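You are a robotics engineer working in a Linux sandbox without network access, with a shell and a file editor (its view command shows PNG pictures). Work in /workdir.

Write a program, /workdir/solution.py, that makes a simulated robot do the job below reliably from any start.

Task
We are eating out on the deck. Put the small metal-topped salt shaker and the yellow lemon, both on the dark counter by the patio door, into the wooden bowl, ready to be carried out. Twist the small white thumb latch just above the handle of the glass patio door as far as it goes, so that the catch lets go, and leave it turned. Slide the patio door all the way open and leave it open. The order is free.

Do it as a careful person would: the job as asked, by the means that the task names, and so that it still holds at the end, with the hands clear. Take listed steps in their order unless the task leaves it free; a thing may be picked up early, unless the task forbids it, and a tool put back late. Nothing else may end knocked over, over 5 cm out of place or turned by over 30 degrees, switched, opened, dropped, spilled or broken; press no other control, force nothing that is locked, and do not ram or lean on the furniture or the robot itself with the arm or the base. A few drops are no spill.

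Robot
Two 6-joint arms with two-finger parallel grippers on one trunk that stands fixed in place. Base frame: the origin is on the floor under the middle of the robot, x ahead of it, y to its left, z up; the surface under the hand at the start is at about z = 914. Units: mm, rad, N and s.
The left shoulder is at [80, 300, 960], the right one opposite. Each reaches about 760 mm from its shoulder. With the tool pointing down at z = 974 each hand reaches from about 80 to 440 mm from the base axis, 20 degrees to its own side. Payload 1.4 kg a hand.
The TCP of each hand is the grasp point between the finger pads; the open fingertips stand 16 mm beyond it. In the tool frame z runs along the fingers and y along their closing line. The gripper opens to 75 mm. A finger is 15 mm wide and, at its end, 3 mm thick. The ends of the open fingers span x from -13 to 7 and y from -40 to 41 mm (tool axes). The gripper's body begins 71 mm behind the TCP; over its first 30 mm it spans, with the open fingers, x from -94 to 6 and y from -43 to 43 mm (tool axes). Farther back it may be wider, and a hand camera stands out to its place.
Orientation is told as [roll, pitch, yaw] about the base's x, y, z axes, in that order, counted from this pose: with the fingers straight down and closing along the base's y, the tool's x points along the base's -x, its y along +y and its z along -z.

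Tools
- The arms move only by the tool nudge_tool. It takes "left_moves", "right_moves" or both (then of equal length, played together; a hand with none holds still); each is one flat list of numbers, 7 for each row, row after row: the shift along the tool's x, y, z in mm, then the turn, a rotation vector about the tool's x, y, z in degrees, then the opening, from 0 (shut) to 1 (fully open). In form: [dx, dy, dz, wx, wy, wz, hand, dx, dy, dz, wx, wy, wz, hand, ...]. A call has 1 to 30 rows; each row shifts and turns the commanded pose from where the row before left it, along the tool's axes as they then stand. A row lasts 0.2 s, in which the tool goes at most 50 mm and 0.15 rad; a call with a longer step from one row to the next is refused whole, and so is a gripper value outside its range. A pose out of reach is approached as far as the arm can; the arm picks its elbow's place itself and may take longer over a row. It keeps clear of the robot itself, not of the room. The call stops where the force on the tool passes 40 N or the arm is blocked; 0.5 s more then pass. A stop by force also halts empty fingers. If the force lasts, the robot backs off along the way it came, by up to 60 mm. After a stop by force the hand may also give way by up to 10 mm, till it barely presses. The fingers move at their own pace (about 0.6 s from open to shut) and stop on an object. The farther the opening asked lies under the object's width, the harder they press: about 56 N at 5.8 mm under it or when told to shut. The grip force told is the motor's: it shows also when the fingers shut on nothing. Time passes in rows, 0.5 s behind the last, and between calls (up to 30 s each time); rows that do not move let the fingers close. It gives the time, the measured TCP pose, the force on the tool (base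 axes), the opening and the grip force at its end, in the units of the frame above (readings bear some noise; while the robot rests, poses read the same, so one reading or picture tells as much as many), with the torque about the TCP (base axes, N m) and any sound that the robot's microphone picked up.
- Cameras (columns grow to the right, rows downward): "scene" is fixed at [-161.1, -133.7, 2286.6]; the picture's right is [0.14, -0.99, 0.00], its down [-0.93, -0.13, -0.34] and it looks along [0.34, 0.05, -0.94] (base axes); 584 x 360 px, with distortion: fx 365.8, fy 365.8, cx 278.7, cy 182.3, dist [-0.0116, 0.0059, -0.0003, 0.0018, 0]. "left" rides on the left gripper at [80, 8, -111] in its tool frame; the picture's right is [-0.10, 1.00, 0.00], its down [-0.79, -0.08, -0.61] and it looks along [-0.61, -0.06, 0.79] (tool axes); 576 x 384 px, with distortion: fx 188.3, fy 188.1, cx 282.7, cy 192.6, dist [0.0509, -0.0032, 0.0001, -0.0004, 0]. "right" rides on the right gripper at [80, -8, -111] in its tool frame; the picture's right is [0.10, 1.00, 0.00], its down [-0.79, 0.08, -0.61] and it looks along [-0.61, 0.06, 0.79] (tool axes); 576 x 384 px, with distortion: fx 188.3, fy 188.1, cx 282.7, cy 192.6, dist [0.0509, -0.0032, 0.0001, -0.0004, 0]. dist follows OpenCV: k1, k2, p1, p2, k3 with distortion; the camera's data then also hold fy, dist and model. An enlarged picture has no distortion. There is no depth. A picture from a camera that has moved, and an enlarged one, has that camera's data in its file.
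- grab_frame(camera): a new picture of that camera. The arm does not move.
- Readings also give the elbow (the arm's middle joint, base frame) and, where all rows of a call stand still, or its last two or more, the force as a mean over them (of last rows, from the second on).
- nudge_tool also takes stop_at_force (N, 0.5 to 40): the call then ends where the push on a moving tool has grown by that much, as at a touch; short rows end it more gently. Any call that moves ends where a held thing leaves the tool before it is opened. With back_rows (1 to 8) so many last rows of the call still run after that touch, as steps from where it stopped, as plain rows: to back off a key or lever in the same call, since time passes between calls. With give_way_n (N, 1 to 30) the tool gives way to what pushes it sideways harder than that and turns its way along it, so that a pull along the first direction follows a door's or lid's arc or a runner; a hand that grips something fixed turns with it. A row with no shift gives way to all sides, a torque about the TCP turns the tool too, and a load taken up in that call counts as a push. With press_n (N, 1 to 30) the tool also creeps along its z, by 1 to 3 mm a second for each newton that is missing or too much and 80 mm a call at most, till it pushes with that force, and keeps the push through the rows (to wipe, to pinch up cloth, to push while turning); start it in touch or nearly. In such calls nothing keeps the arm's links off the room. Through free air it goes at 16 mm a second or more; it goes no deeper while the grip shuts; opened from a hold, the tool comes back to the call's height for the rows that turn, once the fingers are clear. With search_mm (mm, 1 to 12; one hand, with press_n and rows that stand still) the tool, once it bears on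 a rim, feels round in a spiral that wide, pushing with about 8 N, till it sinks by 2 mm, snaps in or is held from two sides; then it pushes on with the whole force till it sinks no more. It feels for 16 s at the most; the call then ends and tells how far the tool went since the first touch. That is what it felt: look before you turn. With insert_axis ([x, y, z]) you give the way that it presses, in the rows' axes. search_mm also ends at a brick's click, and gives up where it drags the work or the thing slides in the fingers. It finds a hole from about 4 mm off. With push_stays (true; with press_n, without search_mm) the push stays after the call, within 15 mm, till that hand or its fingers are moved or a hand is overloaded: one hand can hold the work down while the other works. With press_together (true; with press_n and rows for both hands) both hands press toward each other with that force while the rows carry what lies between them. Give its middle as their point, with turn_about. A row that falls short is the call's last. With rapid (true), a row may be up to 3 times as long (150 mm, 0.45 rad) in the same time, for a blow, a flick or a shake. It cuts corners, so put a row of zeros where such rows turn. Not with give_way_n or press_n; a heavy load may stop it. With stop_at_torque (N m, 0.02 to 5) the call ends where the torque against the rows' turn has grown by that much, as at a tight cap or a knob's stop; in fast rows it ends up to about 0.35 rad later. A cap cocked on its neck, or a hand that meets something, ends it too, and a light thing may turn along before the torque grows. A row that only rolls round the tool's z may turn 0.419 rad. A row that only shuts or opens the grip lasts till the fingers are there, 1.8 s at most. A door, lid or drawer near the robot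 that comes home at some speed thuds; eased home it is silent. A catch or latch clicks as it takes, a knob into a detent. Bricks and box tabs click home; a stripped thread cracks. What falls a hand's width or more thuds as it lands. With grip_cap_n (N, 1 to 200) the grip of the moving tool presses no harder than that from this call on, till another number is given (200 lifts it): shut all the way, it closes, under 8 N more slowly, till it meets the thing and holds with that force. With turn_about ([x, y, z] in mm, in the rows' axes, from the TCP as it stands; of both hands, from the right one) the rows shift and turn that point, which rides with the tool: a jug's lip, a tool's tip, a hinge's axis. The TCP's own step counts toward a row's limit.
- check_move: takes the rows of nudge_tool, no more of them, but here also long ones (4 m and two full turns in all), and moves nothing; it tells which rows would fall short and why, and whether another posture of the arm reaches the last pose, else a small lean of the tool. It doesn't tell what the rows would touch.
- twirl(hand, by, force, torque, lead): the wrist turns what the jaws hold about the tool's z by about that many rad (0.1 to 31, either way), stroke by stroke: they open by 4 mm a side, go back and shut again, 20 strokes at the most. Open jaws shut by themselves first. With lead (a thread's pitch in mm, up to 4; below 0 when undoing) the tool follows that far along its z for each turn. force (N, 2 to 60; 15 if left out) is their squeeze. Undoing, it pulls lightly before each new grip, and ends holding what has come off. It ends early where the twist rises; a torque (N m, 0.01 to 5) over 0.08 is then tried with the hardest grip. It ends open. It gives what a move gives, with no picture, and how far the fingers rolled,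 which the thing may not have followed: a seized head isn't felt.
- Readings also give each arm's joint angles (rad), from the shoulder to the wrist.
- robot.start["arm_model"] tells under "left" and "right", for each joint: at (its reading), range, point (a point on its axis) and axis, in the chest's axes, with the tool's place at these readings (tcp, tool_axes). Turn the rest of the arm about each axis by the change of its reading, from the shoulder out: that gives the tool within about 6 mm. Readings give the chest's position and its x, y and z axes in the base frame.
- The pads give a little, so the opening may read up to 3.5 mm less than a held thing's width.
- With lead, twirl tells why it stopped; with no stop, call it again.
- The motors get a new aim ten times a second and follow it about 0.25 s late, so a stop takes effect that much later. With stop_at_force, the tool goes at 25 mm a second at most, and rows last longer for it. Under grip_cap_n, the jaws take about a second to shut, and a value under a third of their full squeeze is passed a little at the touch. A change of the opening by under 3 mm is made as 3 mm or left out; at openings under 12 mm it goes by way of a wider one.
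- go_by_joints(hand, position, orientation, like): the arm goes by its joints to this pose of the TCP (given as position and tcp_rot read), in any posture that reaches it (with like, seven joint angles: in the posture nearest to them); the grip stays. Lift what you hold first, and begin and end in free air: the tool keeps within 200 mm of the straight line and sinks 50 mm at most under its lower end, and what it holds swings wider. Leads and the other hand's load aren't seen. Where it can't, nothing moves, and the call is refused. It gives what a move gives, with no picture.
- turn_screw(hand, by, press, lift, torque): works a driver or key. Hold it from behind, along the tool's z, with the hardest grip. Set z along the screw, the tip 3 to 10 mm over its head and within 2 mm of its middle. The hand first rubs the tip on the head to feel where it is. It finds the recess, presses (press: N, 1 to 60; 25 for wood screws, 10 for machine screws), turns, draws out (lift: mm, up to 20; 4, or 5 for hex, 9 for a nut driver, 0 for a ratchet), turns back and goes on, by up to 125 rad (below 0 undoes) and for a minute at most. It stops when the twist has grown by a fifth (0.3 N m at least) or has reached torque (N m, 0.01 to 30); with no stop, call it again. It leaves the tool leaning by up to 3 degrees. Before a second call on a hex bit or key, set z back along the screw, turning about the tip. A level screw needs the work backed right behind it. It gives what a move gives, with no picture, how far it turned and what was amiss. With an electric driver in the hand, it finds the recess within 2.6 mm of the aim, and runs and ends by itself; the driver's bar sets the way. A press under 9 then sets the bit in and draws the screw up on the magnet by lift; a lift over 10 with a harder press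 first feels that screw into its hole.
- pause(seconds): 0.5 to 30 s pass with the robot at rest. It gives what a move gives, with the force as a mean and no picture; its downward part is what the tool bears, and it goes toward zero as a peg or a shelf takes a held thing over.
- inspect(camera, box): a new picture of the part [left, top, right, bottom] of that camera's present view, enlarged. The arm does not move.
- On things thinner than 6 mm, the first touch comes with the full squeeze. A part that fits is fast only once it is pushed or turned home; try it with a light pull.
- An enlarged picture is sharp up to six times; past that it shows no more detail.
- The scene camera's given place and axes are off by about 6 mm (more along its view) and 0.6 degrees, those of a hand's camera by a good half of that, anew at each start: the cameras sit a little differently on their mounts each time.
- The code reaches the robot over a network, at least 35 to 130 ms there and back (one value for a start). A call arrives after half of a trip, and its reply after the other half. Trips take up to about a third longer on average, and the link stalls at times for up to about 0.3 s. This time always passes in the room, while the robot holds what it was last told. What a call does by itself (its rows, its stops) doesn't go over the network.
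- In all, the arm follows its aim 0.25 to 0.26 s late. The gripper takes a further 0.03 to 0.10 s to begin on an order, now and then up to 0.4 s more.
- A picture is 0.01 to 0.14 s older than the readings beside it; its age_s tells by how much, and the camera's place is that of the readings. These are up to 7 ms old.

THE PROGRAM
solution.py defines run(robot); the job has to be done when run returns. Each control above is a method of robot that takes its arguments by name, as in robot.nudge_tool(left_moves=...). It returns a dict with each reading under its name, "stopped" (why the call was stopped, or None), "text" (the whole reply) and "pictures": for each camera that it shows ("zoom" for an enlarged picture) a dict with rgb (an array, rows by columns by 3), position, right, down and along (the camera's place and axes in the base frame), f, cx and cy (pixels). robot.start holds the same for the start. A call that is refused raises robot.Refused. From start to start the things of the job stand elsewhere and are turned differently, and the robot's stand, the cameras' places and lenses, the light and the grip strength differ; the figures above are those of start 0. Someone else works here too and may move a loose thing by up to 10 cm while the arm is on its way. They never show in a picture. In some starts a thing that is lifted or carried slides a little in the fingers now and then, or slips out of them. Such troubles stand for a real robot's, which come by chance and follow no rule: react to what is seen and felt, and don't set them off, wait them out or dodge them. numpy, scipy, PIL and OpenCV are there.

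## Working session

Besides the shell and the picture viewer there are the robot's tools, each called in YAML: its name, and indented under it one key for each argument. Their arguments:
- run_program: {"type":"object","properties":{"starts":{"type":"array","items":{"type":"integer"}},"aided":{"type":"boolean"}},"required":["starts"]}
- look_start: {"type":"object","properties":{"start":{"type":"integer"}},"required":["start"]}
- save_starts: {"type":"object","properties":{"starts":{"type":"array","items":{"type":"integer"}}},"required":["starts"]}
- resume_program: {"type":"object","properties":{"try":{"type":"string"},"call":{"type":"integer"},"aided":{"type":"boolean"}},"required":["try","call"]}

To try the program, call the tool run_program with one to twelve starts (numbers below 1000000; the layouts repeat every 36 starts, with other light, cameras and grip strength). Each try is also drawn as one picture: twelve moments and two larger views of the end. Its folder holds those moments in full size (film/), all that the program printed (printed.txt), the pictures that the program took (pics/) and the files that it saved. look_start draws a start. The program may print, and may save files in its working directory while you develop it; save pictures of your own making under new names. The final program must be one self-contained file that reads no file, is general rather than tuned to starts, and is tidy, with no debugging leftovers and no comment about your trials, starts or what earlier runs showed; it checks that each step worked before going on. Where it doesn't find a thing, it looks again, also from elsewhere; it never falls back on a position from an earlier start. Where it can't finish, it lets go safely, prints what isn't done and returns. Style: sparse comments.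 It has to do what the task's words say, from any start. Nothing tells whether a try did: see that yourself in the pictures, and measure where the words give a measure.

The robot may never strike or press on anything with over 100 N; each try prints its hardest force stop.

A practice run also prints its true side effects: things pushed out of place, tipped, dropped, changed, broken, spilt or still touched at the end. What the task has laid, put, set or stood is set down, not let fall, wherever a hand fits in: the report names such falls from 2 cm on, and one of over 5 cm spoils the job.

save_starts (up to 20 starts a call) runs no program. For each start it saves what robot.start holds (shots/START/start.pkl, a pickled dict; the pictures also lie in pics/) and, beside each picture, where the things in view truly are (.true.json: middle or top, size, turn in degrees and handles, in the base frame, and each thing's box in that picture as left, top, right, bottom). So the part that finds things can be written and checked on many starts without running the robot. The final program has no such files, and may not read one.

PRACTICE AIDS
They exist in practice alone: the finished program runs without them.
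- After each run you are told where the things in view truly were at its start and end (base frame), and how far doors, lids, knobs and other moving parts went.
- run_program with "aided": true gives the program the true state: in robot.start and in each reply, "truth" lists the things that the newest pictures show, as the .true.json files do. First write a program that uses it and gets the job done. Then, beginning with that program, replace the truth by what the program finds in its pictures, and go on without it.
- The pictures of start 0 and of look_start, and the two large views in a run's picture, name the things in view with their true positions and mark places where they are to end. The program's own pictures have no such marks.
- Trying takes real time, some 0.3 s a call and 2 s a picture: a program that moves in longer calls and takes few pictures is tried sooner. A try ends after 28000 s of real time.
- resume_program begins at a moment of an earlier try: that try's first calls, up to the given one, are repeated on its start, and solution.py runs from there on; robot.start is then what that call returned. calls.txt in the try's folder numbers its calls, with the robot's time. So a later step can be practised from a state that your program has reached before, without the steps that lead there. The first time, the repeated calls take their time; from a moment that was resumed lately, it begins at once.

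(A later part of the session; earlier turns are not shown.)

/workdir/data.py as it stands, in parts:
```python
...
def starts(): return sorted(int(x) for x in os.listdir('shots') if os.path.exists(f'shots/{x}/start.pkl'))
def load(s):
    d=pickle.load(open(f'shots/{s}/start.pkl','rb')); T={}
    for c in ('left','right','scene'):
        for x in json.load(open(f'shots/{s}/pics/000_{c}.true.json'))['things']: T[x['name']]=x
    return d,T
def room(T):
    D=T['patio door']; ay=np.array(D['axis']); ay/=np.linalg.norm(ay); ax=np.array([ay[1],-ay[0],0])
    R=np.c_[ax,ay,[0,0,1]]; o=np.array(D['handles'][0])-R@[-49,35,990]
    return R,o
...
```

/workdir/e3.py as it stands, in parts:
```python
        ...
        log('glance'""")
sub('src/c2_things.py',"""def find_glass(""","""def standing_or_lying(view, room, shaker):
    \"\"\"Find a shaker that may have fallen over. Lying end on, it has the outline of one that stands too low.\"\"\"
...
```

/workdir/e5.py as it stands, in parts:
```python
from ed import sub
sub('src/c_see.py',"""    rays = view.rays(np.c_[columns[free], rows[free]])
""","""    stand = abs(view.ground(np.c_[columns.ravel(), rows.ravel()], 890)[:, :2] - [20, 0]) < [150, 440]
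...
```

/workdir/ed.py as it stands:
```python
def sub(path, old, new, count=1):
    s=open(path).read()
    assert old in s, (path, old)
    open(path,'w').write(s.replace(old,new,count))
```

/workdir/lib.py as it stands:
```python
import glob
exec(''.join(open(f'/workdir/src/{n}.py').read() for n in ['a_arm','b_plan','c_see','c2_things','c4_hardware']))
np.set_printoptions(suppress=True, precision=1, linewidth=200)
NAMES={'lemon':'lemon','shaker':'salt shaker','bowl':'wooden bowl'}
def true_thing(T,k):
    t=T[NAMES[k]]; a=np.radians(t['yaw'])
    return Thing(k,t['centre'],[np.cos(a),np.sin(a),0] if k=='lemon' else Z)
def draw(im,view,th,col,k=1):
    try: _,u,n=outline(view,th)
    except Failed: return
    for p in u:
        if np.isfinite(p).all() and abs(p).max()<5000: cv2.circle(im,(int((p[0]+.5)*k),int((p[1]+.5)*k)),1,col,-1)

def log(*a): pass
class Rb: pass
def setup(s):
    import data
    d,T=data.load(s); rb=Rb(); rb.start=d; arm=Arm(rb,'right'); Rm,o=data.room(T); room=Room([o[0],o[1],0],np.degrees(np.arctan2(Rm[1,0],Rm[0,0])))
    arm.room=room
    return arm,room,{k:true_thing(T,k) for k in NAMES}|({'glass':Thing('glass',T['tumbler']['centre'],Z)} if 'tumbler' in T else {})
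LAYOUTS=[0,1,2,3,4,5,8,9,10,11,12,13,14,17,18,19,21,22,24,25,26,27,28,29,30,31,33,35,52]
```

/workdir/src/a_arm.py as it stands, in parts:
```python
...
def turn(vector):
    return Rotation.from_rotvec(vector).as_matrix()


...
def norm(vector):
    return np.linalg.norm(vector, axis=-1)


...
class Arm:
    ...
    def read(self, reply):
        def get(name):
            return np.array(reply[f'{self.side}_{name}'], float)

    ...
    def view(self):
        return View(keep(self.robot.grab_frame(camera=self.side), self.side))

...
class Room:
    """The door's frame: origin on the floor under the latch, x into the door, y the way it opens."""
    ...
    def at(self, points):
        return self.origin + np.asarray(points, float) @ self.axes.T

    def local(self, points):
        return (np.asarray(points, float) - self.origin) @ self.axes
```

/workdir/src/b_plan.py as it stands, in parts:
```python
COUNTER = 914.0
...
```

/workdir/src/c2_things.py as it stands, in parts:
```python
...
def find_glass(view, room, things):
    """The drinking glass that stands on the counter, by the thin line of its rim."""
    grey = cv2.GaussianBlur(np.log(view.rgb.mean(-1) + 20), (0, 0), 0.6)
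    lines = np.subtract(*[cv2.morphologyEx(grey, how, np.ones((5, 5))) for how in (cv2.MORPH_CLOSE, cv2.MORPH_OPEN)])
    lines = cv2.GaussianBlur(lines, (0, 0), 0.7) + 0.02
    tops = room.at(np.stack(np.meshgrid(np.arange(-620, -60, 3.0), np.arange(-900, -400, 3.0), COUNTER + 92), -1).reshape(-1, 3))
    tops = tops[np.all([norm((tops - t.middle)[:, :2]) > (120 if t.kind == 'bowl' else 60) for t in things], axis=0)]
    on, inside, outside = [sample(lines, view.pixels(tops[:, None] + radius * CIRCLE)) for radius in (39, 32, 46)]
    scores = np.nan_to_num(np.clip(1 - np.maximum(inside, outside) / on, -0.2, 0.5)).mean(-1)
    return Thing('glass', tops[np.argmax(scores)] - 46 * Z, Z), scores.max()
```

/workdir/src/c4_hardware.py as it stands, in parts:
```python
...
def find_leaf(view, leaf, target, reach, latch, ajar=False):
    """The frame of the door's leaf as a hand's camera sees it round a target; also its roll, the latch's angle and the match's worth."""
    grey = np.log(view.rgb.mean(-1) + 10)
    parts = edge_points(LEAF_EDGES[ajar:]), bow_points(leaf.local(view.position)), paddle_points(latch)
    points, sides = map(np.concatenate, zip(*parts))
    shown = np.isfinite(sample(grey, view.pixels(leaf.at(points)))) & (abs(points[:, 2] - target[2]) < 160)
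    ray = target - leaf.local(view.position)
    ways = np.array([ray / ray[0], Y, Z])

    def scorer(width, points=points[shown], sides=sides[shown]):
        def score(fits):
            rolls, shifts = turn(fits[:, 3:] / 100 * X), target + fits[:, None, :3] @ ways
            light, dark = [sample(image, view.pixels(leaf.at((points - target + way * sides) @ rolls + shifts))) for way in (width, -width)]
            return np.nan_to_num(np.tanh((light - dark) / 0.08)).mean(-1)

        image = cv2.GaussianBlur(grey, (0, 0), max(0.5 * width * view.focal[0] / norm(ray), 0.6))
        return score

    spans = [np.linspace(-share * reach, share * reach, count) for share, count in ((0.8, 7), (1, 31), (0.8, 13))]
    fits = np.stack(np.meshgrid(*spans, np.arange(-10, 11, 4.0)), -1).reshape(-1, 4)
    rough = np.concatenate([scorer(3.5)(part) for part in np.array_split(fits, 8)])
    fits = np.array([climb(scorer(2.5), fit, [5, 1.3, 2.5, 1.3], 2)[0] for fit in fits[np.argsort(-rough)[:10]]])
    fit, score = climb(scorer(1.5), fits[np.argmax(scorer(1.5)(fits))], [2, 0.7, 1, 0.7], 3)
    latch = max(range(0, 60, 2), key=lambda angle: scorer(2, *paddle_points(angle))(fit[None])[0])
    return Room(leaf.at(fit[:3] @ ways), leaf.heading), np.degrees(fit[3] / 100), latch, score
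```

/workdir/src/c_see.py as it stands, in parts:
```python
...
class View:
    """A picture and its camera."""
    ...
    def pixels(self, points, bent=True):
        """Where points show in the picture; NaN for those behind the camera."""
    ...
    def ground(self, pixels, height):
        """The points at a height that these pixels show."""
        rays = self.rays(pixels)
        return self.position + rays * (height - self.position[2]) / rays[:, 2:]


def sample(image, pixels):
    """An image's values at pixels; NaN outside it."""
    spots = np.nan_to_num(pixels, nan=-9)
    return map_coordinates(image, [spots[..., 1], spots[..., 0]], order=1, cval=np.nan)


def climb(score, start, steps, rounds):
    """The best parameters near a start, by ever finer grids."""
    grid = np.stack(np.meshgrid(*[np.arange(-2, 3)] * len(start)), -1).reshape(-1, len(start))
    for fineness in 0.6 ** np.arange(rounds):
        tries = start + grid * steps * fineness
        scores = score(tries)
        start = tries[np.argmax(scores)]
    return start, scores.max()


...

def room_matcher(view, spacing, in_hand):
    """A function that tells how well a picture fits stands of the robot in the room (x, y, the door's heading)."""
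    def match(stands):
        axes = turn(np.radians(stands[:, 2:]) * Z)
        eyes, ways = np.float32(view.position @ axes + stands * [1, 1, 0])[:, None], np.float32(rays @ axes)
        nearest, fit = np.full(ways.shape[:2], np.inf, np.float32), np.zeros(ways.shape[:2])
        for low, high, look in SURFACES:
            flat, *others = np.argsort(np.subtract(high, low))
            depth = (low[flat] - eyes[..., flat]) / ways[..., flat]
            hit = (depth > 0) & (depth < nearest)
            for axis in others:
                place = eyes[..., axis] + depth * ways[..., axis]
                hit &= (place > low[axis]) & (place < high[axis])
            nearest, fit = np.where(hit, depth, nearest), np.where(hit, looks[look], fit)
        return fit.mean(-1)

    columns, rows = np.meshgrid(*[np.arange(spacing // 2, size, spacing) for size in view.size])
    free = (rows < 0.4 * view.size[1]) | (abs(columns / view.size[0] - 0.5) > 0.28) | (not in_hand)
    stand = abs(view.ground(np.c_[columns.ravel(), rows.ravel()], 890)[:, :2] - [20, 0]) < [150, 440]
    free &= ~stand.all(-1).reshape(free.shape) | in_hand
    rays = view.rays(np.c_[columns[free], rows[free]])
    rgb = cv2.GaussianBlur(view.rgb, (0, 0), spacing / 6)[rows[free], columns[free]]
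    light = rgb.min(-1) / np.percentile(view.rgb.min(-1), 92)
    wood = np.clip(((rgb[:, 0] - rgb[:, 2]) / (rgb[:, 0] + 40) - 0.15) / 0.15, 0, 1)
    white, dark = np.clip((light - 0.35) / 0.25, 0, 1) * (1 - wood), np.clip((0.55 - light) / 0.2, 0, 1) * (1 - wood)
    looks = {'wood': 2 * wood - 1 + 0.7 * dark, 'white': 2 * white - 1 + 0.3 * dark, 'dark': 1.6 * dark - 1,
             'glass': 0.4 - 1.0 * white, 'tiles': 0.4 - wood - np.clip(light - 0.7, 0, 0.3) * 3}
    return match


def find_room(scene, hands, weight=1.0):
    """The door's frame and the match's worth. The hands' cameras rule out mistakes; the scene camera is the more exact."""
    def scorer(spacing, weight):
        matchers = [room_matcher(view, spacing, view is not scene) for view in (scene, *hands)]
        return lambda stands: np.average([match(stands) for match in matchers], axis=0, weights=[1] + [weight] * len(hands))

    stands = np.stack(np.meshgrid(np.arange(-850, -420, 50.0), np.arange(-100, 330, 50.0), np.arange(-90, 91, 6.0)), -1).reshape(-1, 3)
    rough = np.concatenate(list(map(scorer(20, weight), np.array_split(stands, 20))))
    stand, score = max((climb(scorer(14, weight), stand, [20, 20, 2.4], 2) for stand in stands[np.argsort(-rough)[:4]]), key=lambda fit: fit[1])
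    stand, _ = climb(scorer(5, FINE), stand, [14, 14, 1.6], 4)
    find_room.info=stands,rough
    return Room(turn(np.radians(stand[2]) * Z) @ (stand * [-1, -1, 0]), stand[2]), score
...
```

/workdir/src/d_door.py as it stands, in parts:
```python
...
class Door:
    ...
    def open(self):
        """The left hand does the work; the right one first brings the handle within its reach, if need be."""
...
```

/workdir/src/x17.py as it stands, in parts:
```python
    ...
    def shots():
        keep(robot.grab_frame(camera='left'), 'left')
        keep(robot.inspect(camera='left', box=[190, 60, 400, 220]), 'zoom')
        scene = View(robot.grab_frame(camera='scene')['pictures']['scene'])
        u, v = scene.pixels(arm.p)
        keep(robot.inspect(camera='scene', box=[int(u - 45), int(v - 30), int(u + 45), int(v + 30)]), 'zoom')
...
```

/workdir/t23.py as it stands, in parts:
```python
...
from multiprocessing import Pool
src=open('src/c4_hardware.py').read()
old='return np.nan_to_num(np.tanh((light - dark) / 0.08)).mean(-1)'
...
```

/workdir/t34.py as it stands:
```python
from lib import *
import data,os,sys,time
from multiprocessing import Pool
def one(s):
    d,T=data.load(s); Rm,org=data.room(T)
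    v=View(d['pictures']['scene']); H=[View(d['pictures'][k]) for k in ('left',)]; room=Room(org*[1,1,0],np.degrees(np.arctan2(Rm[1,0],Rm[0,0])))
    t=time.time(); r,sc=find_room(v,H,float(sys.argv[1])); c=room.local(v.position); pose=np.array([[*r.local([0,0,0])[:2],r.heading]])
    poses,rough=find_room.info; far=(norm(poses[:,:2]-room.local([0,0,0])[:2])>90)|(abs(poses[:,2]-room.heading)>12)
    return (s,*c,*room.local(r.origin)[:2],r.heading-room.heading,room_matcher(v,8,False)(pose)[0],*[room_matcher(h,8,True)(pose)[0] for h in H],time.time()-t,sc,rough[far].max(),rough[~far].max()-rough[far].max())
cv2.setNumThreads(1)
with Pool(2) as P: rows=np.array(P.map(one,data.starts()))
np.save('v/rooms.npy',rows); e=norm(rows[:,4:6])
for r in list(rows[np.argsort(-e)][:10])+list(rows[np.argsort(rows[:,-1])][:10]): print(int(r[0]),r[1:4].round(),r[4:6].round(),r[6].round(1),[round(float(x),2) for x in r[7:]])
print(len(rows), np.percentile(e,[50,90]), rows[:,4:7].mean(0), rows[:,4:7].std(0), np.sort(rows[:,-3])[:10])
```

View /workdir/v/a.png

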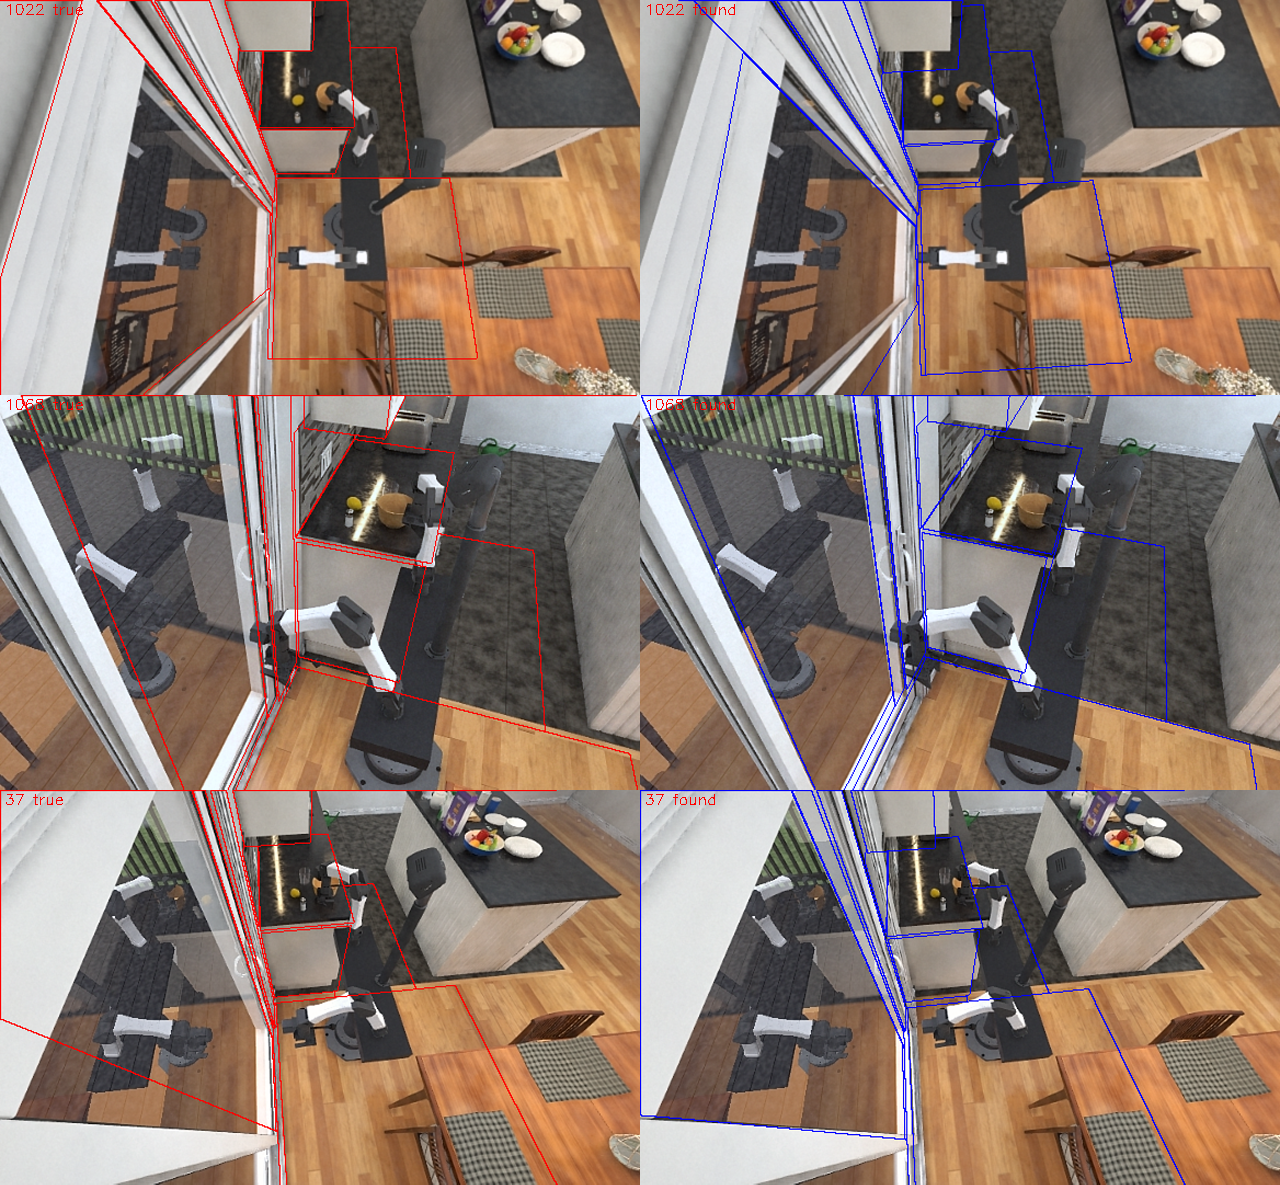

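```bash
cd /workdir && python3 - <<'EOF'
from ed import sub
sub('src/c_see.py',"nearest, fit = np.where(hit, depth, nearest), np.where(hit, looks[look], fit)",
"nearest, fit = np.where(hit, depth, nearest), np.where(hit, looks[look] * np.clip(abs(ways[..., flat]) / GRAZE - G0, 0, 1), fit)")
open('src/c_see.py','a').write("import os\nGRAZE=float(os.environ.get('GRAZE',0.5)); G0=float(os.environ.get('G0',0))\n")
EOF
GRAZE=0.5 python3 t34.py 1 | sed -n '1,10p;21,30p'; GRAZE=0.3 G0=0.5 python3 t34.py 1 | sed -n '1,10p;21,30p'
```

```text
1068 [-606. 1244. 2133.] [ 97. -53.] -0.7 [0.21, 0.52, 0.85, 0.4, 0.37, -0.01]
1070 [-442. -361. 2258.] [-1. 94.] -7.2 [0.43, 0.41, 0.9, 0.43, 0.41, -0.0]
37 [-188.  815. 2074.] [81. 40.] 0.0 [0.12, 0.56, 0.93, 0.36, 0.33, 0.0]
170 [-235. 1101. 1786.] [81. 11.] 2.1 [0.16, 0.44, 0.87, 0.31, 0.29, 0.01]
1022 [-328.  442. 2270.] [-7. 73.] 0.6 [0.16, 0.54, 0.9, 0.37, 0.35, 0.0]
53 [-318.  551. 2218.] [-67.  25.] 6.8 [0.19, 0.44, 0.93, 0.32, 0.3, 0.02]
1034 [-204. 1067. 1830.] [ 63. -11.] 3.4 [0.15, 0.45, 0.87, 0.31, 0.29, 0.01]
172 [-565. -622. 2124.] [-5. 57.] 0.7 [0.39, 0.37, 0.89, 0.39, 0.38, 0.01]
1057 [-372.  440. 2266.] [ 9. 49.] -4.0 [0.17, 0.56, 0.94, 0.39, 0.38, -0.01]
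27 [-560.  290. 2309.] [-32.  28.] -0.1 [0.41, 0.51, 1.07, 0.5, 0.46, -0.0]
94 [12.73 40.23] [ 6.36  5.49 -0.09] [20.36 18.35  1.31] [0.31 0.31 0.32 0.34 0.36 0.36 0.37 0.39 0.39 0.4 ]
1068 [-606. 1244. 2133.] [105. -57.] -1.1 [0.22, 0.52, 0.84, 0.4, 0.37, -0.01]
1070 [-442. -361. 2258.] [-1. 94.] -7.2 [0.43, 0.41, 0.89, 0.43, 0.42, -0.01]
1065 [-1093.  -885.  2130.] [14. 77.] -0.5 [0.38, 0.54, 0.85, 0.47, 0.45, 0.0]
1022 [-328.  442. 2270.] [-5. 73.] 0.6 [0.15, 0.54, 0.82, 0.37, 0.35, 0.0]
53 [-318.  551. 2218.] [-67.  25.] 6.8 [0.19, 0.43, 0.87, 0.32, 0.29, 0.02]
37 [-188.  815. 2074.] [48. 44.] 0.4 [0.11, 0.57, 0.83, 0.36, 0.33, 0.0]
1034 [-204. 1067. 1830.] [ 63. -12.] 3.4 [0.15, 0.44, 0.85, 0.31, 0.29, 0.01]
1057 [-372.  440. 2266.] [ 6. 60.] -4.6 [0.17, 0.56, 0.83, 0.39, 0.38, -0.01]
172 [-565. -622. 2124.] [-5. 57.] 0.7 [0.39, 0.37, 0.85, 0.39, 0.38, 0.01]
27 [-560.  290. 2309.] [-32.  28.] -0.1 [0.41, 0.51, 0.86, 0.5, 0.47, -0.0]
94 [13.11 41.12] [ 6.02  6.54 -0.13] [18.33 20.34  1.34] [0.3  0.31 0.32 0.34 0.36 0.36 0.37 0.39 0.39 0.4 ]
```

```bash
cd /workdir && python3 - <<'EOF'
from ed import sub
sub('src/c_see.py'," * np.clip(abs(ways[..., flat]) / GRAZE - G0, 0, 1)","")
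s=open('src/c_see.py').read()
i=s.index('def find_room(')
s=s[:i]
s=s.replace("def room_matcher(view, spacing, in_hand):","def surface_matcher(view, spacing, in_hand):")
s+='''def edge_matcher(view, reach, count):
    """A function that counts the room's edges that a picture shows, for stands of the robot."""
    def match(stands):
        axes, total = np.swapaxes(turn(np.radians(stands[:, 2:]) * Z), 1, 2), 0
        for image, edges in layers:
            points = (np.concatenate([np.linspace(a, b, count) for a, b, _ in edges]) - stands[:, None] * [1, 1, 0]) @ axes
            sides = reach * np.repeat([side for *_, side in edges], count, axis=0) @ axes
            more, less = [sample(image, view.pixels(points + way * sides)) for way in (1, -1)]
            total += np.nan_to_num(np.clip((more - less) / 0.3, -1, 1)).sum(-1) / count
        return total

    white = view.rgb.min(-1) / np.percentile(view.rgb.min(-1), 88)
    red = (view.rgb[..., 0] - view.rgb[..., 2]) / (view.rgb[..., 0] + 40)
    layers = [(cv2.GaussianBlur(image, (0, 0), 0.3 + reach / 16), edges) for image, edges in ((white, WHITE_EDGES), (red, FLOOR_EDGES))]
    return match


WHITE_EDGES = [((10, 38, 200), (10, 38, 880), -Y), ((10, 38, 1100), (10, 38, 1700), -Y),
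               ((-620, -372, 914), (-330, -372, 914), Y), ((-330, -372, 914), (-40, -372, 914), Y),
               ((-25, -400, 914), (-25, -750, 914), Z), ((-20, -376, 930), (-20, -376, 1380), Y),
               ((-20, -390, 1403), (-20, -500, 1403), Z),
               ((-360, -510, 1378), (-360, -900, 1378), Z), ((-350, -497, 1378), (-30, -497, 1378), Z)]
FLOOR_EDGES = [((-30, -300, 0), (-30, 700, 0), -X), ((-1100, -345, 0), (-60, -345, 0), Y)]


def grid(*spans):
    return np.stack(np.meshgrid(*spans), -1).reshape(-1, len(spans))


def find_room(scene, hands, weight=1.0):
    """The door's frame and the match's worth: roughly by the surfaces in all pictures, then by the scene's edges."""
    matchers = [surface_matcher(view, 20, view is not scene) for view in (scene, *hands)]
    def surfaces(stands):
        return np.concatenate([np.mean([match(part) for match in matchers], axis=0) for part in np.array_split(stands, 1 + len(stands) // 200)])

    stands = grid(np.arange(-850, -420, 50.0), np.arange(-100, 330, 50.0), np.arange(-90, 91, 6.0))
    seed = stands[np.argmax(surfaces(stands))]
    stands = seed + grid(np.arange(-150, 151, 20.0), np.arange(-150, 151, 20.0), np.arange(-12, 13, 2.4))
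    rough = edge_matcher(scene, 26, 8)(stands) + weight * surfaces(stands)
    fine = edge_matcher(scene, 16, 10)
    stands = np.array([climb(fine, stand, [8, 8, 1.0], 2)[0] for stand in stands[np.argsort(-rough)[:12]]])
    stand, score = climb(edge_matcher(scene, 8, 14), stands[np.argmax(fine(stands) + weight * surfaces(stands))], [5, 5, 0.6], 3)
    find_room.info = seed, surfaces(stand[None])[0]
    return Room(turn(np.radians(stand[2]) * Z) @ (stand * [-1, -1, 0]), stand[2]), score
'''
open('src/c_see.py','w').write(s)
EOF
cat > t34.py <<'EOF'
from lib import *
import data,os,sys,time
from multiprocessing import Pool
def one(s):
    d,T=data.load(s); Rm,org=data.room(T)
    v=View(d['pictures']['scene']); H=[View(d['pictures'][k]) for k in ('left',)]; room=Room(org*[1,1,0],np.degrees(np.arctan2(Rm[1,0],Rm[0,0])))
    t=time.time(); r,sc=find_room(v,H,float(sys.argv[1])); c=room.local(v.position); seed,su=find_room.info
    return (s,*c,*room.local(r.origin)[:2],r.heading-room.heading,*(seed-np.r_[room.local([0,0,0])[:2],room.heading]),time.time()-t,su,sc)
cv2.setNumThreads(1)
with Pool(2) as P: rows=np.array(P.map(one,data.starts()))
np.save('v/rooms.npy',rows); e=norm(rows[:,4:6])
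for r in list(rows[np.argsort(-e)][:8])+list(rows[np.argsort(rows[:,-1])][:5]): print(int(r[0]),r[1:4].round(),r[4:6].round(),r[6].round(1),r[7:10].round(),[round(float(x),2) for x in r[10:]])
print(len(rows), np.percentile(e,[50,90]), rows[:,4:7].mean(0), rows[:,4:7].std(0), abs(rows[:,7:10]).max(0), np.sort(rows[:,-2])[:5])
EOF
python3 t34.py 15; python3 t34.py 40
```

```text
1034 [-204. 1067. 1830.] [-7. 63.] 0.2 [-80.   6.   0.] [0.47, 0.28, 3.71]
1032 [-355. 1296. 2116.] [-12.  41.] 0.4 [-30.   6.   0.] [0.47, 0.34, 4.83]
27 [-560.  290. 2309.] [-25.  33.] 0.4 [-30. -94.  -6.] [0.48, 0.48, 6.15]
13 [-720.  293. 2241.] [40. -6.] -0.6 [-30.   6.   0.] [0.46, 0.52, 7.98]
1010 [-1240.  -891.  2014.] [-34. -16.] -0.4 [-30. -94.  -6.] [0.47, 0.44, 4.58]
170 [-235. 1101. 1786.] [19. 31.] 0.6 [-80.   6.   0.] [0.47, 0.28, 3.04]
1046 [-805. -909. 1717.] [-31. -12.] 0.4 [20.  6.  0.] [0.47, 0.4, 4.88]
8 [-747.  312. 2244.] [ 28. -15.] -0.0 [-30.   6.   0.] [0.47, 0.45, 7.69]
172 [-565. -622. 2124.] [10. 27.] -0.4 [-30. -44.   0.] [0.5, 0.4, 2.98]
170 [-235. 1101. 1786.] [19. 31.] 0.6 [-80.   6.   0.] [0.47, 0.28, 3.04]
1062 [-688. -709. 2008.] [10.  5.] 0.8 [-30. -44.   0.] [0.46, 0.5, 3.09]
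1071 [-849. -755. 1884.] [-3.  1.] 1.2 [-30. -44.   0.] [0.48, 0.47, 3.7]
1044 [-856. -901. 2288.] [-14. -19.] -4.4 [-30. -94.  -6.] [0.47, 0.42, 3.71]
94 [13.03 28.99] [ 2.68 -0.56  0.05] [12.33 13.77  0.68] [119.84  94.     9.  ] [0.28 0.28 0.29 0.32 0.33]
1034 [-204. 1067. 1830.] [-7. 63.] 0.2 [-80.   6.   0.] [0.43, 0.28, 3.71]
27 [-560.  290. 2309.] [-28.  35.] 0.6 [-30. -94.  -6.] [0.44, 0.46, 6.16]
1032 [-355. 1296. 2116.] [-12.  41.] 0.2 [-30.   6.   0.] [0.44, 0.35, 4.84]
13 [-720.  293. 2241.] [40. -6.] -0.6 [-30.   6.   0.] [0.45, 0.52, 7.98]
1010 [-1240.  -891.  2014.] [-34. -16.] -0.5 [-30. -94.  -6.] [0.46, 0.44, 4.59]
170 [-235. 1101. 1786.] [18. 31.] 0.6 [-80.   6.   0.] [0.42, 0.29, 3.05]
1046 [-805. -909. 1717.] [-31. -12.] 0.4 [20.  6.  0.] [0.43, 0.4, 4.88]
37 [-188.  815. 2074.] [  7. -30.] -0.2 [-30.   6.   0.] [0.44, 0.33, 4.28]
172 [-565. -622. 2124.] [10. 27.] -0.4 [-30. -44.   0.] [0.48, 0.4, 2.98]
170 [-235. 1101. 1786.] [18. 31.] 0.6 [-80.   6.   0.] [0.42, 0.29, 3.05]
1062 [-688. -709. 2008.] [10.  6.] 0.8 [-30. -44.   0.] [0.43, 0.5, 3.1]
1044 [-856. -901. 2288.] [15.  6.] -0.2 [-30. -94.  -6.] [0.45, 0.46, 3.4]
1071 [-849. -755. 1884.] [-1.  5.] 1.1 [-30. -44.   0.] [0.43, 0.48, 3.65]
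94 [13.33 28.76] [ 2.96 -0.15  0.11] [12.26 13.72  0.51] [119.84  94.     9.  ] [0.28 0.29 0.29 0.32 0.33]
```

```bash
cd /workdir && cp -r src src_bak8 && python3 - <<'EOF'
s=open('src/c_see.py').read()
i=s.index('def climb(')
s=s[:i]+'''def grid(*spans):
    return np.stack(np.meshgrid(*spans), -1).reshape(-1, len(spans))


def climb(score, start, steps, rounds):
    """The best parameters near a start, by ever finer grids."""
    around = grid(*[np.arange(-2, 3)] * len(start))
    for fineness in 0.6 ** np.arange(rounds):
        tries = start + around * steps * fineness
        scores = score(tries)
        start = tries[np.argmax(scores)]
    return start, scores.max()


# The room in the door's frame. Surfaces: two opposite corners and the look. Edges: two ends and the whiter or redder side.
SURFACES = [((-1800, -345, 0), (-30, 1300, 0), 'wood'), ((-1400, -2000, 0), (-600, -345, 0), 'dark'),
            ((-640, -1500, 914), (-25, -374, 914), 'dark'), ((-620, -374, 60), (-25, -374, 890), 'white'),
            ((-10, -376, 0), (-10, -80, 2400), 'white'), ((10, -100, 0), (10, 38, 2400), 'white'),
            ((12, 38, 0), (12, 720, 110), 'white'), ((-30, -345, 0), (12, 1300, 0), 'white'),
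            ((12, 38, 110), (12, 720, 2000), 'glass'), ((-20, -1500, 914), (-20, -376, 1403), 'tiles'),
            ((-360, -497, 1378), (-20, -497, 2400), 'white'), ((-360, -1500, 1378), (-360, -497, 2400), 'white')]
WHITE_EDGES = [((10, 38, 200), (10, 38, 880), -Y), ((10, 38, 1100), (10, 38, 1700), -Y),
               ((-620, -372, 914), (-330, -372, 914), Y), ((-330, -372, 914), (-40, -372, 914), Y),
               ((-25, -400, 914), (-25, -750, 914), Z), ((-20, -376, 930), (-20, -376, 1380), Y),
               ((-20, -390, 1403), (-20, -500, 1403), Z),
               ((-360, -510, 1378), (-360, -900, 1378), Z), ((-350, -497, 1378), (-30, -497, 1378), Z)]
RED_EDGES = [((-30, -300, 0), (-30, 700, 0), -X), ((-1100, -345, 0), (-60, -345, 0), Y)]


def shades(rgb):
    """How white and how red each pixel is."""
    return rgb.min(-1) / np.percentile(rgb.min(-1), 90), (rgb[..., 0] - rgb[..., 2]) / (rgb[..., 0] + 40)


def surface_matcher(view, in_hand):
    """A function that tells how well a picture's colours fit stands of the robot in the room (x, y, the door's heading)."""
    def match(stands):
        axes = turn(np.radians(stands[:, 2:]) * Z)
        eyes, ways = np.float32(view.position @ axes + stands * [1, 1, 0])[:, None], np.float32(rays @ axes)
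        nearest, fit = np.full(ways.shape[:2], np.inf, np.float32), np.zeros(ways.shape[:2])
        for low, high, look in SURFACES:
            flat, *others = np.argsort(np.subtract(high, low))
            depth = (low[flat] - eyes[..., flat]) / ways[..., flat]
            hit = (depth > 0) & (depth < nearest)
            for axis in others:
                place = eyes[..., axis] + depth * ways[..., axis]
                hit &= (place > low[axis]) & (place < high[axis])
            nearest, fit = np.where(hit, depth, nearest), np.where(hit, looks[look], fit)
        return fit.mean(-1)

    pixels = grid(*[np.arange(10, size, 20) for size in view.size])
    fingers = (pixels[:, 1] > 0.4 * view.size[1]) & (abs(pixels[:, 0] / view.size[0] - 0.5) < 0.28)
    trunk = np.all(abs(view.ground(pixels, 890)[:, :2] - [20, 0]) < [150, 440], axis=-1)
    pixels = pixels[~(fingers if in_hand else trunk)]
    rays = view.rays(pixels)
    light, red = [sample(cv2.GaussianBlur(image, (0, 0), 3.3), pixels) for image in shades(view.rgb)]
    wood = np.clip((red - 0.15) / 0.15, 0, 1)
    white, dark = np.clip((light - 0.35) / 0.25, 0, 1) * (1 - wood), np.clip((0.55 - light) / 0.2, 0, 1) * (1 - wood)
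    looks = {'wood': 2 * wood - 1 + 0.7 * dark, 'white': 2 * white - 1 + 0.3 * dark, 'dark': 1.6 * dark - 1,
             'glass': 0.4 - white, 'tiles': 0.4 - wood - 3 * np.clip(light - 0.7, 0, 0.3)}
    return match


def edge_matcher(view, reach, count):
    """A function that counts the room's edges that a picture shows, for such stands."""
    def match(stands):
        axes, total = np.swapaxes(turn(np.radians(stands[:, 2:]) * Z), 1, 2), 0
        for image, edges in zip(images, (WHITE_EDGES, RED_EDGES)):
            points = (np.concatenate([np.linspace(a, b, count) for a, b, _ in edges]) - stands[:, None] * [1, 1, 0]) @ axes
            sides = reach * np.repeat([side for *_, side in edges], count, axis=0) @ axes
            more, less = [sample(image, view.pixels(points + way * sides)) for way in (1, -1)]
            total += np.nan_to_num(np.clip((more - less) / 0.3, -1, 1)).sum(-1) / count
        return total

    images = [cv2.GaussianBlur(image, (0, 0), 0.3 + reach / 16) for image in shades(view.rgb)]
    return match


def find_room(scene, *hands):
    """The door's frame, roughly by the surfaces in all pictures, then by the scene's edges; and its worth, over 1 if good."""
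    def surfaces(stands):
        parts = np.array_split(stands, 1 + len(stands) // 200)
        return 40 * np.concatenate([np.mean([match(part) for match in matchers], axis=0) for part in parts])

    matchers = [surface_matcher(view, view is not scene) for view in (scene, *hands)]
    coarse, fine, finest = [edge_matcher(scene, reach, count) for reach, count in ((26, 8), (16, 10), (8, 14))]
    stands = grid(np.arange(-850, -420, 50.0), np.arange(-100, 330, 50.0), np.arange(-90, 91, 6.0))
    stands = stands[np.argmax(surfaces(stands))] + grid(*[np.arange(-150, 151, 20.0)] * 2, np.arange(-12, 13, 2.4))
    stands = np.array([climb(fine, stand, [8, 8, 1], 2)[0] for stand in stands[np.argsort(-coarse(stands) - surfaces(stands))[:12]]])
    stand, edges = climb(finest, stands[np.argmax(fine(stands) + surfaces(stands))], [5, 5, 0.6], 3)
    room = Room(turn(np.radians(stand[2]) * Z) @ (stand * [-1, -1, 0]), stand[2])
    return room, min(edges / 3, surfaces(stand[None])[0] / 11)
'''
open('src/c_see.py','w').write(s)
from ed import sub
sub('src/c2_things.py',"room.at(np.stack(np.meshgrid(np.arange(-620, -60, 3.0), np.arange(-900, -400, 3.0), COUNTER + 92), -1).reshape(-1, 3))","room.at(grid(np.arange(-620, -60, 3.0), np.arange(-900, -400, 3.0), COUNTER + 92))")
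sub('src/c4_hardware.py',"np.stack(np.meshgrid(*spans, np.arange(-10, 11, 4.0)), -1).reshape(-1, 4)","grid(*spans, np.arange(-10, 11, 4.0))")
EOF
cat > t34.py <<'EOF'
from lib import *
import data,os,sys,time,pickle
from multiprocessing import Pool
def one(s):
    d,T=data.load(s); Rm,org=data.room(T)
    v=View(d['pictures']['scene']); H=[View(d['pictures'][k]) for k in ('left',)]; room=Room(org*[1,1,0],np.degrees(np.arctan2(Rm[1,0],Rm[0,0])))
    t=time.time(); r,sc=find_room(v,*H); c=room.local(v.position)
    return (s,*c,*room.local(r.origin)[:2],r.heading-room.heading,time.time()-t,sc)
cv2.setNumThreads(1)
with Pool(2) as P: rows=np.array(P.map(one,data.starts()))
np.save('v/rooms.npy',rows); e=norm(rows[:,4:6])
for r in list(rows[np.argsort(-e)][:6])+list(rows[np.argsort(rows[:,-1])][:6]): print(int(r[0]),r[1:4].round(),r[4:6].round(),r[6].round(1),[round(float(x),2) for x in r[7:]])
print(len(rows), np.percentile(e,[50,90]), rows[:,4:7].mean(0), rows[:,4:7].std(0))
for s in (170,1025,1044):
    P=pickle.load(open(f'runs/056_start{s}/shots.pkl','rb')); arm,room,_=setup(s)
    for idx in ((0,3,4),(0,4),(0,3),(0,)):
        r,sc=find_room(*[View(P[i]) for i in idx]); print(s,idx,room.local(r.origin)[:2],round(r.heading-room.heading,1),round(sc,2))
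EOF
python3 t34.py; cat door_tab.py; for s in 169 173; do echo == $s; grep -n -A400 'plate' runs/052_start$s/log.txt | tail -22; done
```

```text
1034 [-204. 1067. 1830.] [-7. 63.] 0.2 [0.48, 1.02]
27 [-560.  290. 2309.] [-28.  35.] 0.6 [0.46, 1.67]
1032 [-355. 1296. 2116.] [-12.  43.] 0.2 [0.48, 1.25]
13 [-720.  293. 2241.] [40. -6.] -0.6 [0.47, 1.9]
1010 [-1240.  -891.  2014.] [-34. -16.] -0.5 [0.46, 1.51]
170 [-235. 1101. 1786.] [18. 31.] 0.6 [0.46, 0.97]
170 [-235. 1101. 1786.] [18. 31.] 0.6 [0.46, 0.97]
172 [-565. -622. 2124.] [ 8. 27.] -0.2 [0.47, 0.98]
1034 [-204. 1067. 1830.] [-7. 63.] 0.2 [0.48, 1.02]
1062 [-688. -709. 2008.] [10.  6.] 0.8 [0.53, 1.03]
53 [-318.  551. 2218.] [-4. -8.] -0.6 [0.46, 1.06]
1044 [-856. -901. 2288.] [15.  6.] -0.2 [0.47, 1.13]
94 [13.6  28.82] [2.68 0.05 0.13] [12.33 13.83  0.51]
170 (0, 3, 4) [-15.21  17.27] -3.2 0.7
170 (0, 4) [17.48 32.15] 0.6 0.97
170 (0, 3) [ 179.35 -154.55] -21.6 0.88
170 (0,) [-426.76  924.8 ] 94.9 0.68
1025 (0, 3, 4) [ 1.43 -2.13] 0.0 1.22
1025 (0, 4) [ 2.76 -1.8 ] 0.0 1.15
1025 (0, 3) [ 2.53 -2.19] -0.0 1.4
1025 (0,) [5.46 0.5 ] 0.4 1.47
1044 (0, 3, 4) [-13.7  -18.45] -4.5 1.23
1044 (0, 4) [5.96 0.98] 0.5 1.19
1044 (0, 3) [-17.2  -20.28] -4.2 1.23
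1044 (0,) [25.59 19.24] -1.2 1.05
import sys,re,glob,numpy as np
for d in sys.argv[1:]:
  for f in sorted(glob.glob(f'runs/{d}*/log.txt')):
    L=open(f).read().split('\n'); rows=[]
    for l in L:
        m=re.match(r'\s*(\d+) (-?\d+) s(-?\d+) need([\d.]+) (\w+) (\S+) d(-?[\d.]+)(.*)',l)
        if m: rows.append((int(m[2]),m[5],float(m[7]),'force' in m[8],'blocked' in m[8],float(m[6].lstrip('k')),int(m[1])))
    room=[l for l in L if ' room ' in l][0].split('room')[1]
    print(f.split('/')[1],room,'n',len(rows),'t',rows[-1][6]-rows[0][6] if rows else 0)
    s=''
    for a in range(0,760,75):
        r=[x for x in rows if a-(50 if a==0 else 0)<=x[0]<a+75]
        if r:
            t=[x for x in r if x[1]=='tug']
            s+=f' |{a}: g{len(r)-len(t)} t{len(t)}'+(f'@{np.mean([x[5] for x in t]):.0f}' if t else '')+f' F{sum(x[3] for x in r)}B{sum(x[4] for x in r)}'
    print('   ',s)
== 169
249-  536 683 s49 need34.0 tug 38.0 d9.8 [6. 1. 0.] [0.1 0.1 0.3] 17.5 43 row 11 (left hand): the arm was blocked 
250-  539 STOP left stopped in row 11 (left hand): the force on the tool passed its limit at 40 N (the reading
251-  540 693 s46 need34.0 tug 38.0 d10.1 [ 1.  0. -1.] [0.1 0.1 0.4] 17.5 43 row 11 (left hand): the force on the to 
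252-  542 STOP left stopped in row 11 (left hand): the force on the tool passed its limit at 40 N (the reading
253-  543 703 s44 need34.0 tug 37.0 d9.3 [2. 0. 2.] [-0.1  0.2  0.2] 17.5 42 row 11 (left hand): the force on the to 
254-  546 STOP left stopped in row 10 (left hand): the force on the tool passed its limit at 40 N (the reading
255-  547 714 s42 need34.0 tug 36.0 d11.1 [ 0. -1.  0.] [-0.   0.1  0.2] 17.3 41 row 10 (left hand): the force on the to 
256-  549 STOP left stopped in row 11 (left hand): the force on the tool passed its limit at 40 N (the reading
257-  550 721 s40 need34.0 tug 34.5 d7.4 [-3. -2. -0.] [ 0.1 -0.   0. ] 17.3 40 row 11 (left hand): the force on the to 
258-  553 STOP left stopped in row 11 (left hand): the force on the tool passed its limit at 40 N (the reading
259-  554 727 s38 need34.0 tug 33.5 d5.8 [-6. -3. -0.] [-0.1  0.1 -0.2] 17.3 39 row 11 (left hand): the force on the to 
260-  556 STOP left stopped in row 8 (left hand): the force on the tool passed its limit at 40 N (the readings
261-  557 728 s37 need34.0 tug 33.5 d0.8 [-2. -1.  0.] [-0.  0.  0.] 17.3 39 row 8 (left hand): the force on the too 
262-  559 STOP left stopped in row 11 (left hand): the force on the tool passed its limit at 40 N (the reading
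263-  560 734 s34 need34.0 tug 35.5 d6.0 [ 1. -1.  0.] [-0.1  0.1  0. ] 17.3 41 row 11 (left hand): the force on the to 
264-  562 STOP left stopped in row 7 (left hand): the force on the tool passed its limit at 40 N (the readings
265-  563 735 s34 need34.0 tug 35.5 d0.8 [ 6.  3. -1.] [-0.1  0.1  0. ] 17.3 41 row 7 (left hand): the force on the too 
266-  565 STOP left stopped in row 9 (left hand): the force on the tool passed its limit at 40 N (the readings
267-  566 735 s33 need34.0 tug 37.5 d0.2 [1. 1. 1.] [-0.1  0.1  0.1] 17.3 43 row 9 (left hand): the force on the too 
268-  568 STOP left stopped in row 9 (left hand): the force on the tool passed its limit at 40 N (the readings
269-  569 734 s32 need34.0 tug 38.5 d-0.7 [-1. -2. -0.] [0. 0. 0.] 17.3 45 row 9 (left hand): the force on the too 
270-  571 end 733.9847396805325
== 173
196-  356 695 s63 need32.3 tug 32.5 d7.2 [2. 1. 1.] [ 0.1  0.1 -0.1] 17.6 39 row 10 (left hand): the arm was blocked 
197-  358 STOP left stopped in row 10 (left hand): the force on the tool passed its limit at 40 N (the reading
198-  359 702 s63 need32.8 tug 32.5 d6.3 [-5. -3.  2.] [-0.2  0.1  0. ] 17.6 39 row 10 (left hand): the force on the to 
199-  362 STOP left stopped in row 10 (left hand): the force on the tool passed its limit at 40 N (the reading
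200-  363 710 s63 need33.6 tug 32.5 d8.4 [ 2.  1. -0.] [0.1 0.1 0.1] 17.6 39 row 10 (left hand): the force on the to 
201-  365 STOP left stopped in row 11 (left hand): the arm was blocked (hand on something outside); the comman
202-  366 718 s63 need33.9 tug 32.5 d8.4 [-5. -3.  0.] [ 0.  -0.  -0.2] 17.6 39 row 11 (left hand): the arm was blocked 
203-  369 STOP left stopped in row 10 (left hand): the force on the tool passed its limit at 40 N (the reading
204-  370 725 s63 need34.0 tug 32.5 d6.8 [-0. -1.  0.] [0.1 0.1 0.2] 17.6 39 row 10 (left hand): the force on the to 
205-  372 STOP left stopped in row 10 (left hand): the force on the tool passed its limit at 40 N (the reading
206-  373 730 s62 need34.0 tug 32.5 d5.1 [-1. -1.  1.] [ 0.1  0.  -0.1] 17.6 39 row 10 (left hand): the force on the to 
207-  376 STOP left stopped in row 11 (left hand): the arm was blocked (hand on something outside); the comman
208-  377 738 s62 need34.0 tug 32.5 d7.9 [-1. -1. -0.] [ 0.1  0.  -0.1] 17.6 39 row 11 (left hand): the arm was blocked 
209-  386 bar 0 16.4 [-40.4 772.  986. ] [-41.3 773.2 980. ] -2.0
210-  393 bar 45.0 17.6 [-44.  782.7 971.3] [-46.6 785.2 980. ] 45.0
211-  395 STOP left stopped in row 8 (left hand): the force on the tool passed its limit at 40 N (the readings
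212-  396 739 s46 need34.0 tug 32.5 d0.9 [-1. -2.  1.] [0.  0.  0.1] 17.9 39 row 8 (left hand): the force on the too 
213-  397 STOP left stopped in row 7 (left hand): the force on the tool passed its limit at 40 N (the readings
214-  398 739 s45 need34.0 tug 34.5 d-0.1 [-3. -3. -0.] [ 0.1 -0.1 -0.1] 17.9 41 row 7 (left hand): the force on the too 
215-  400 STOP left stopped in row 8 (left hand): the force on the tool passed its limit at 40 N (the readings
216-  401 740 s45 need34.0 tug 36.5 d0.9 [-0. -2. -1.] [0. 0. 0.] 17.9 43 row 8 (left hand): the force on the too 
217-  403 end 739.9547021362292
```

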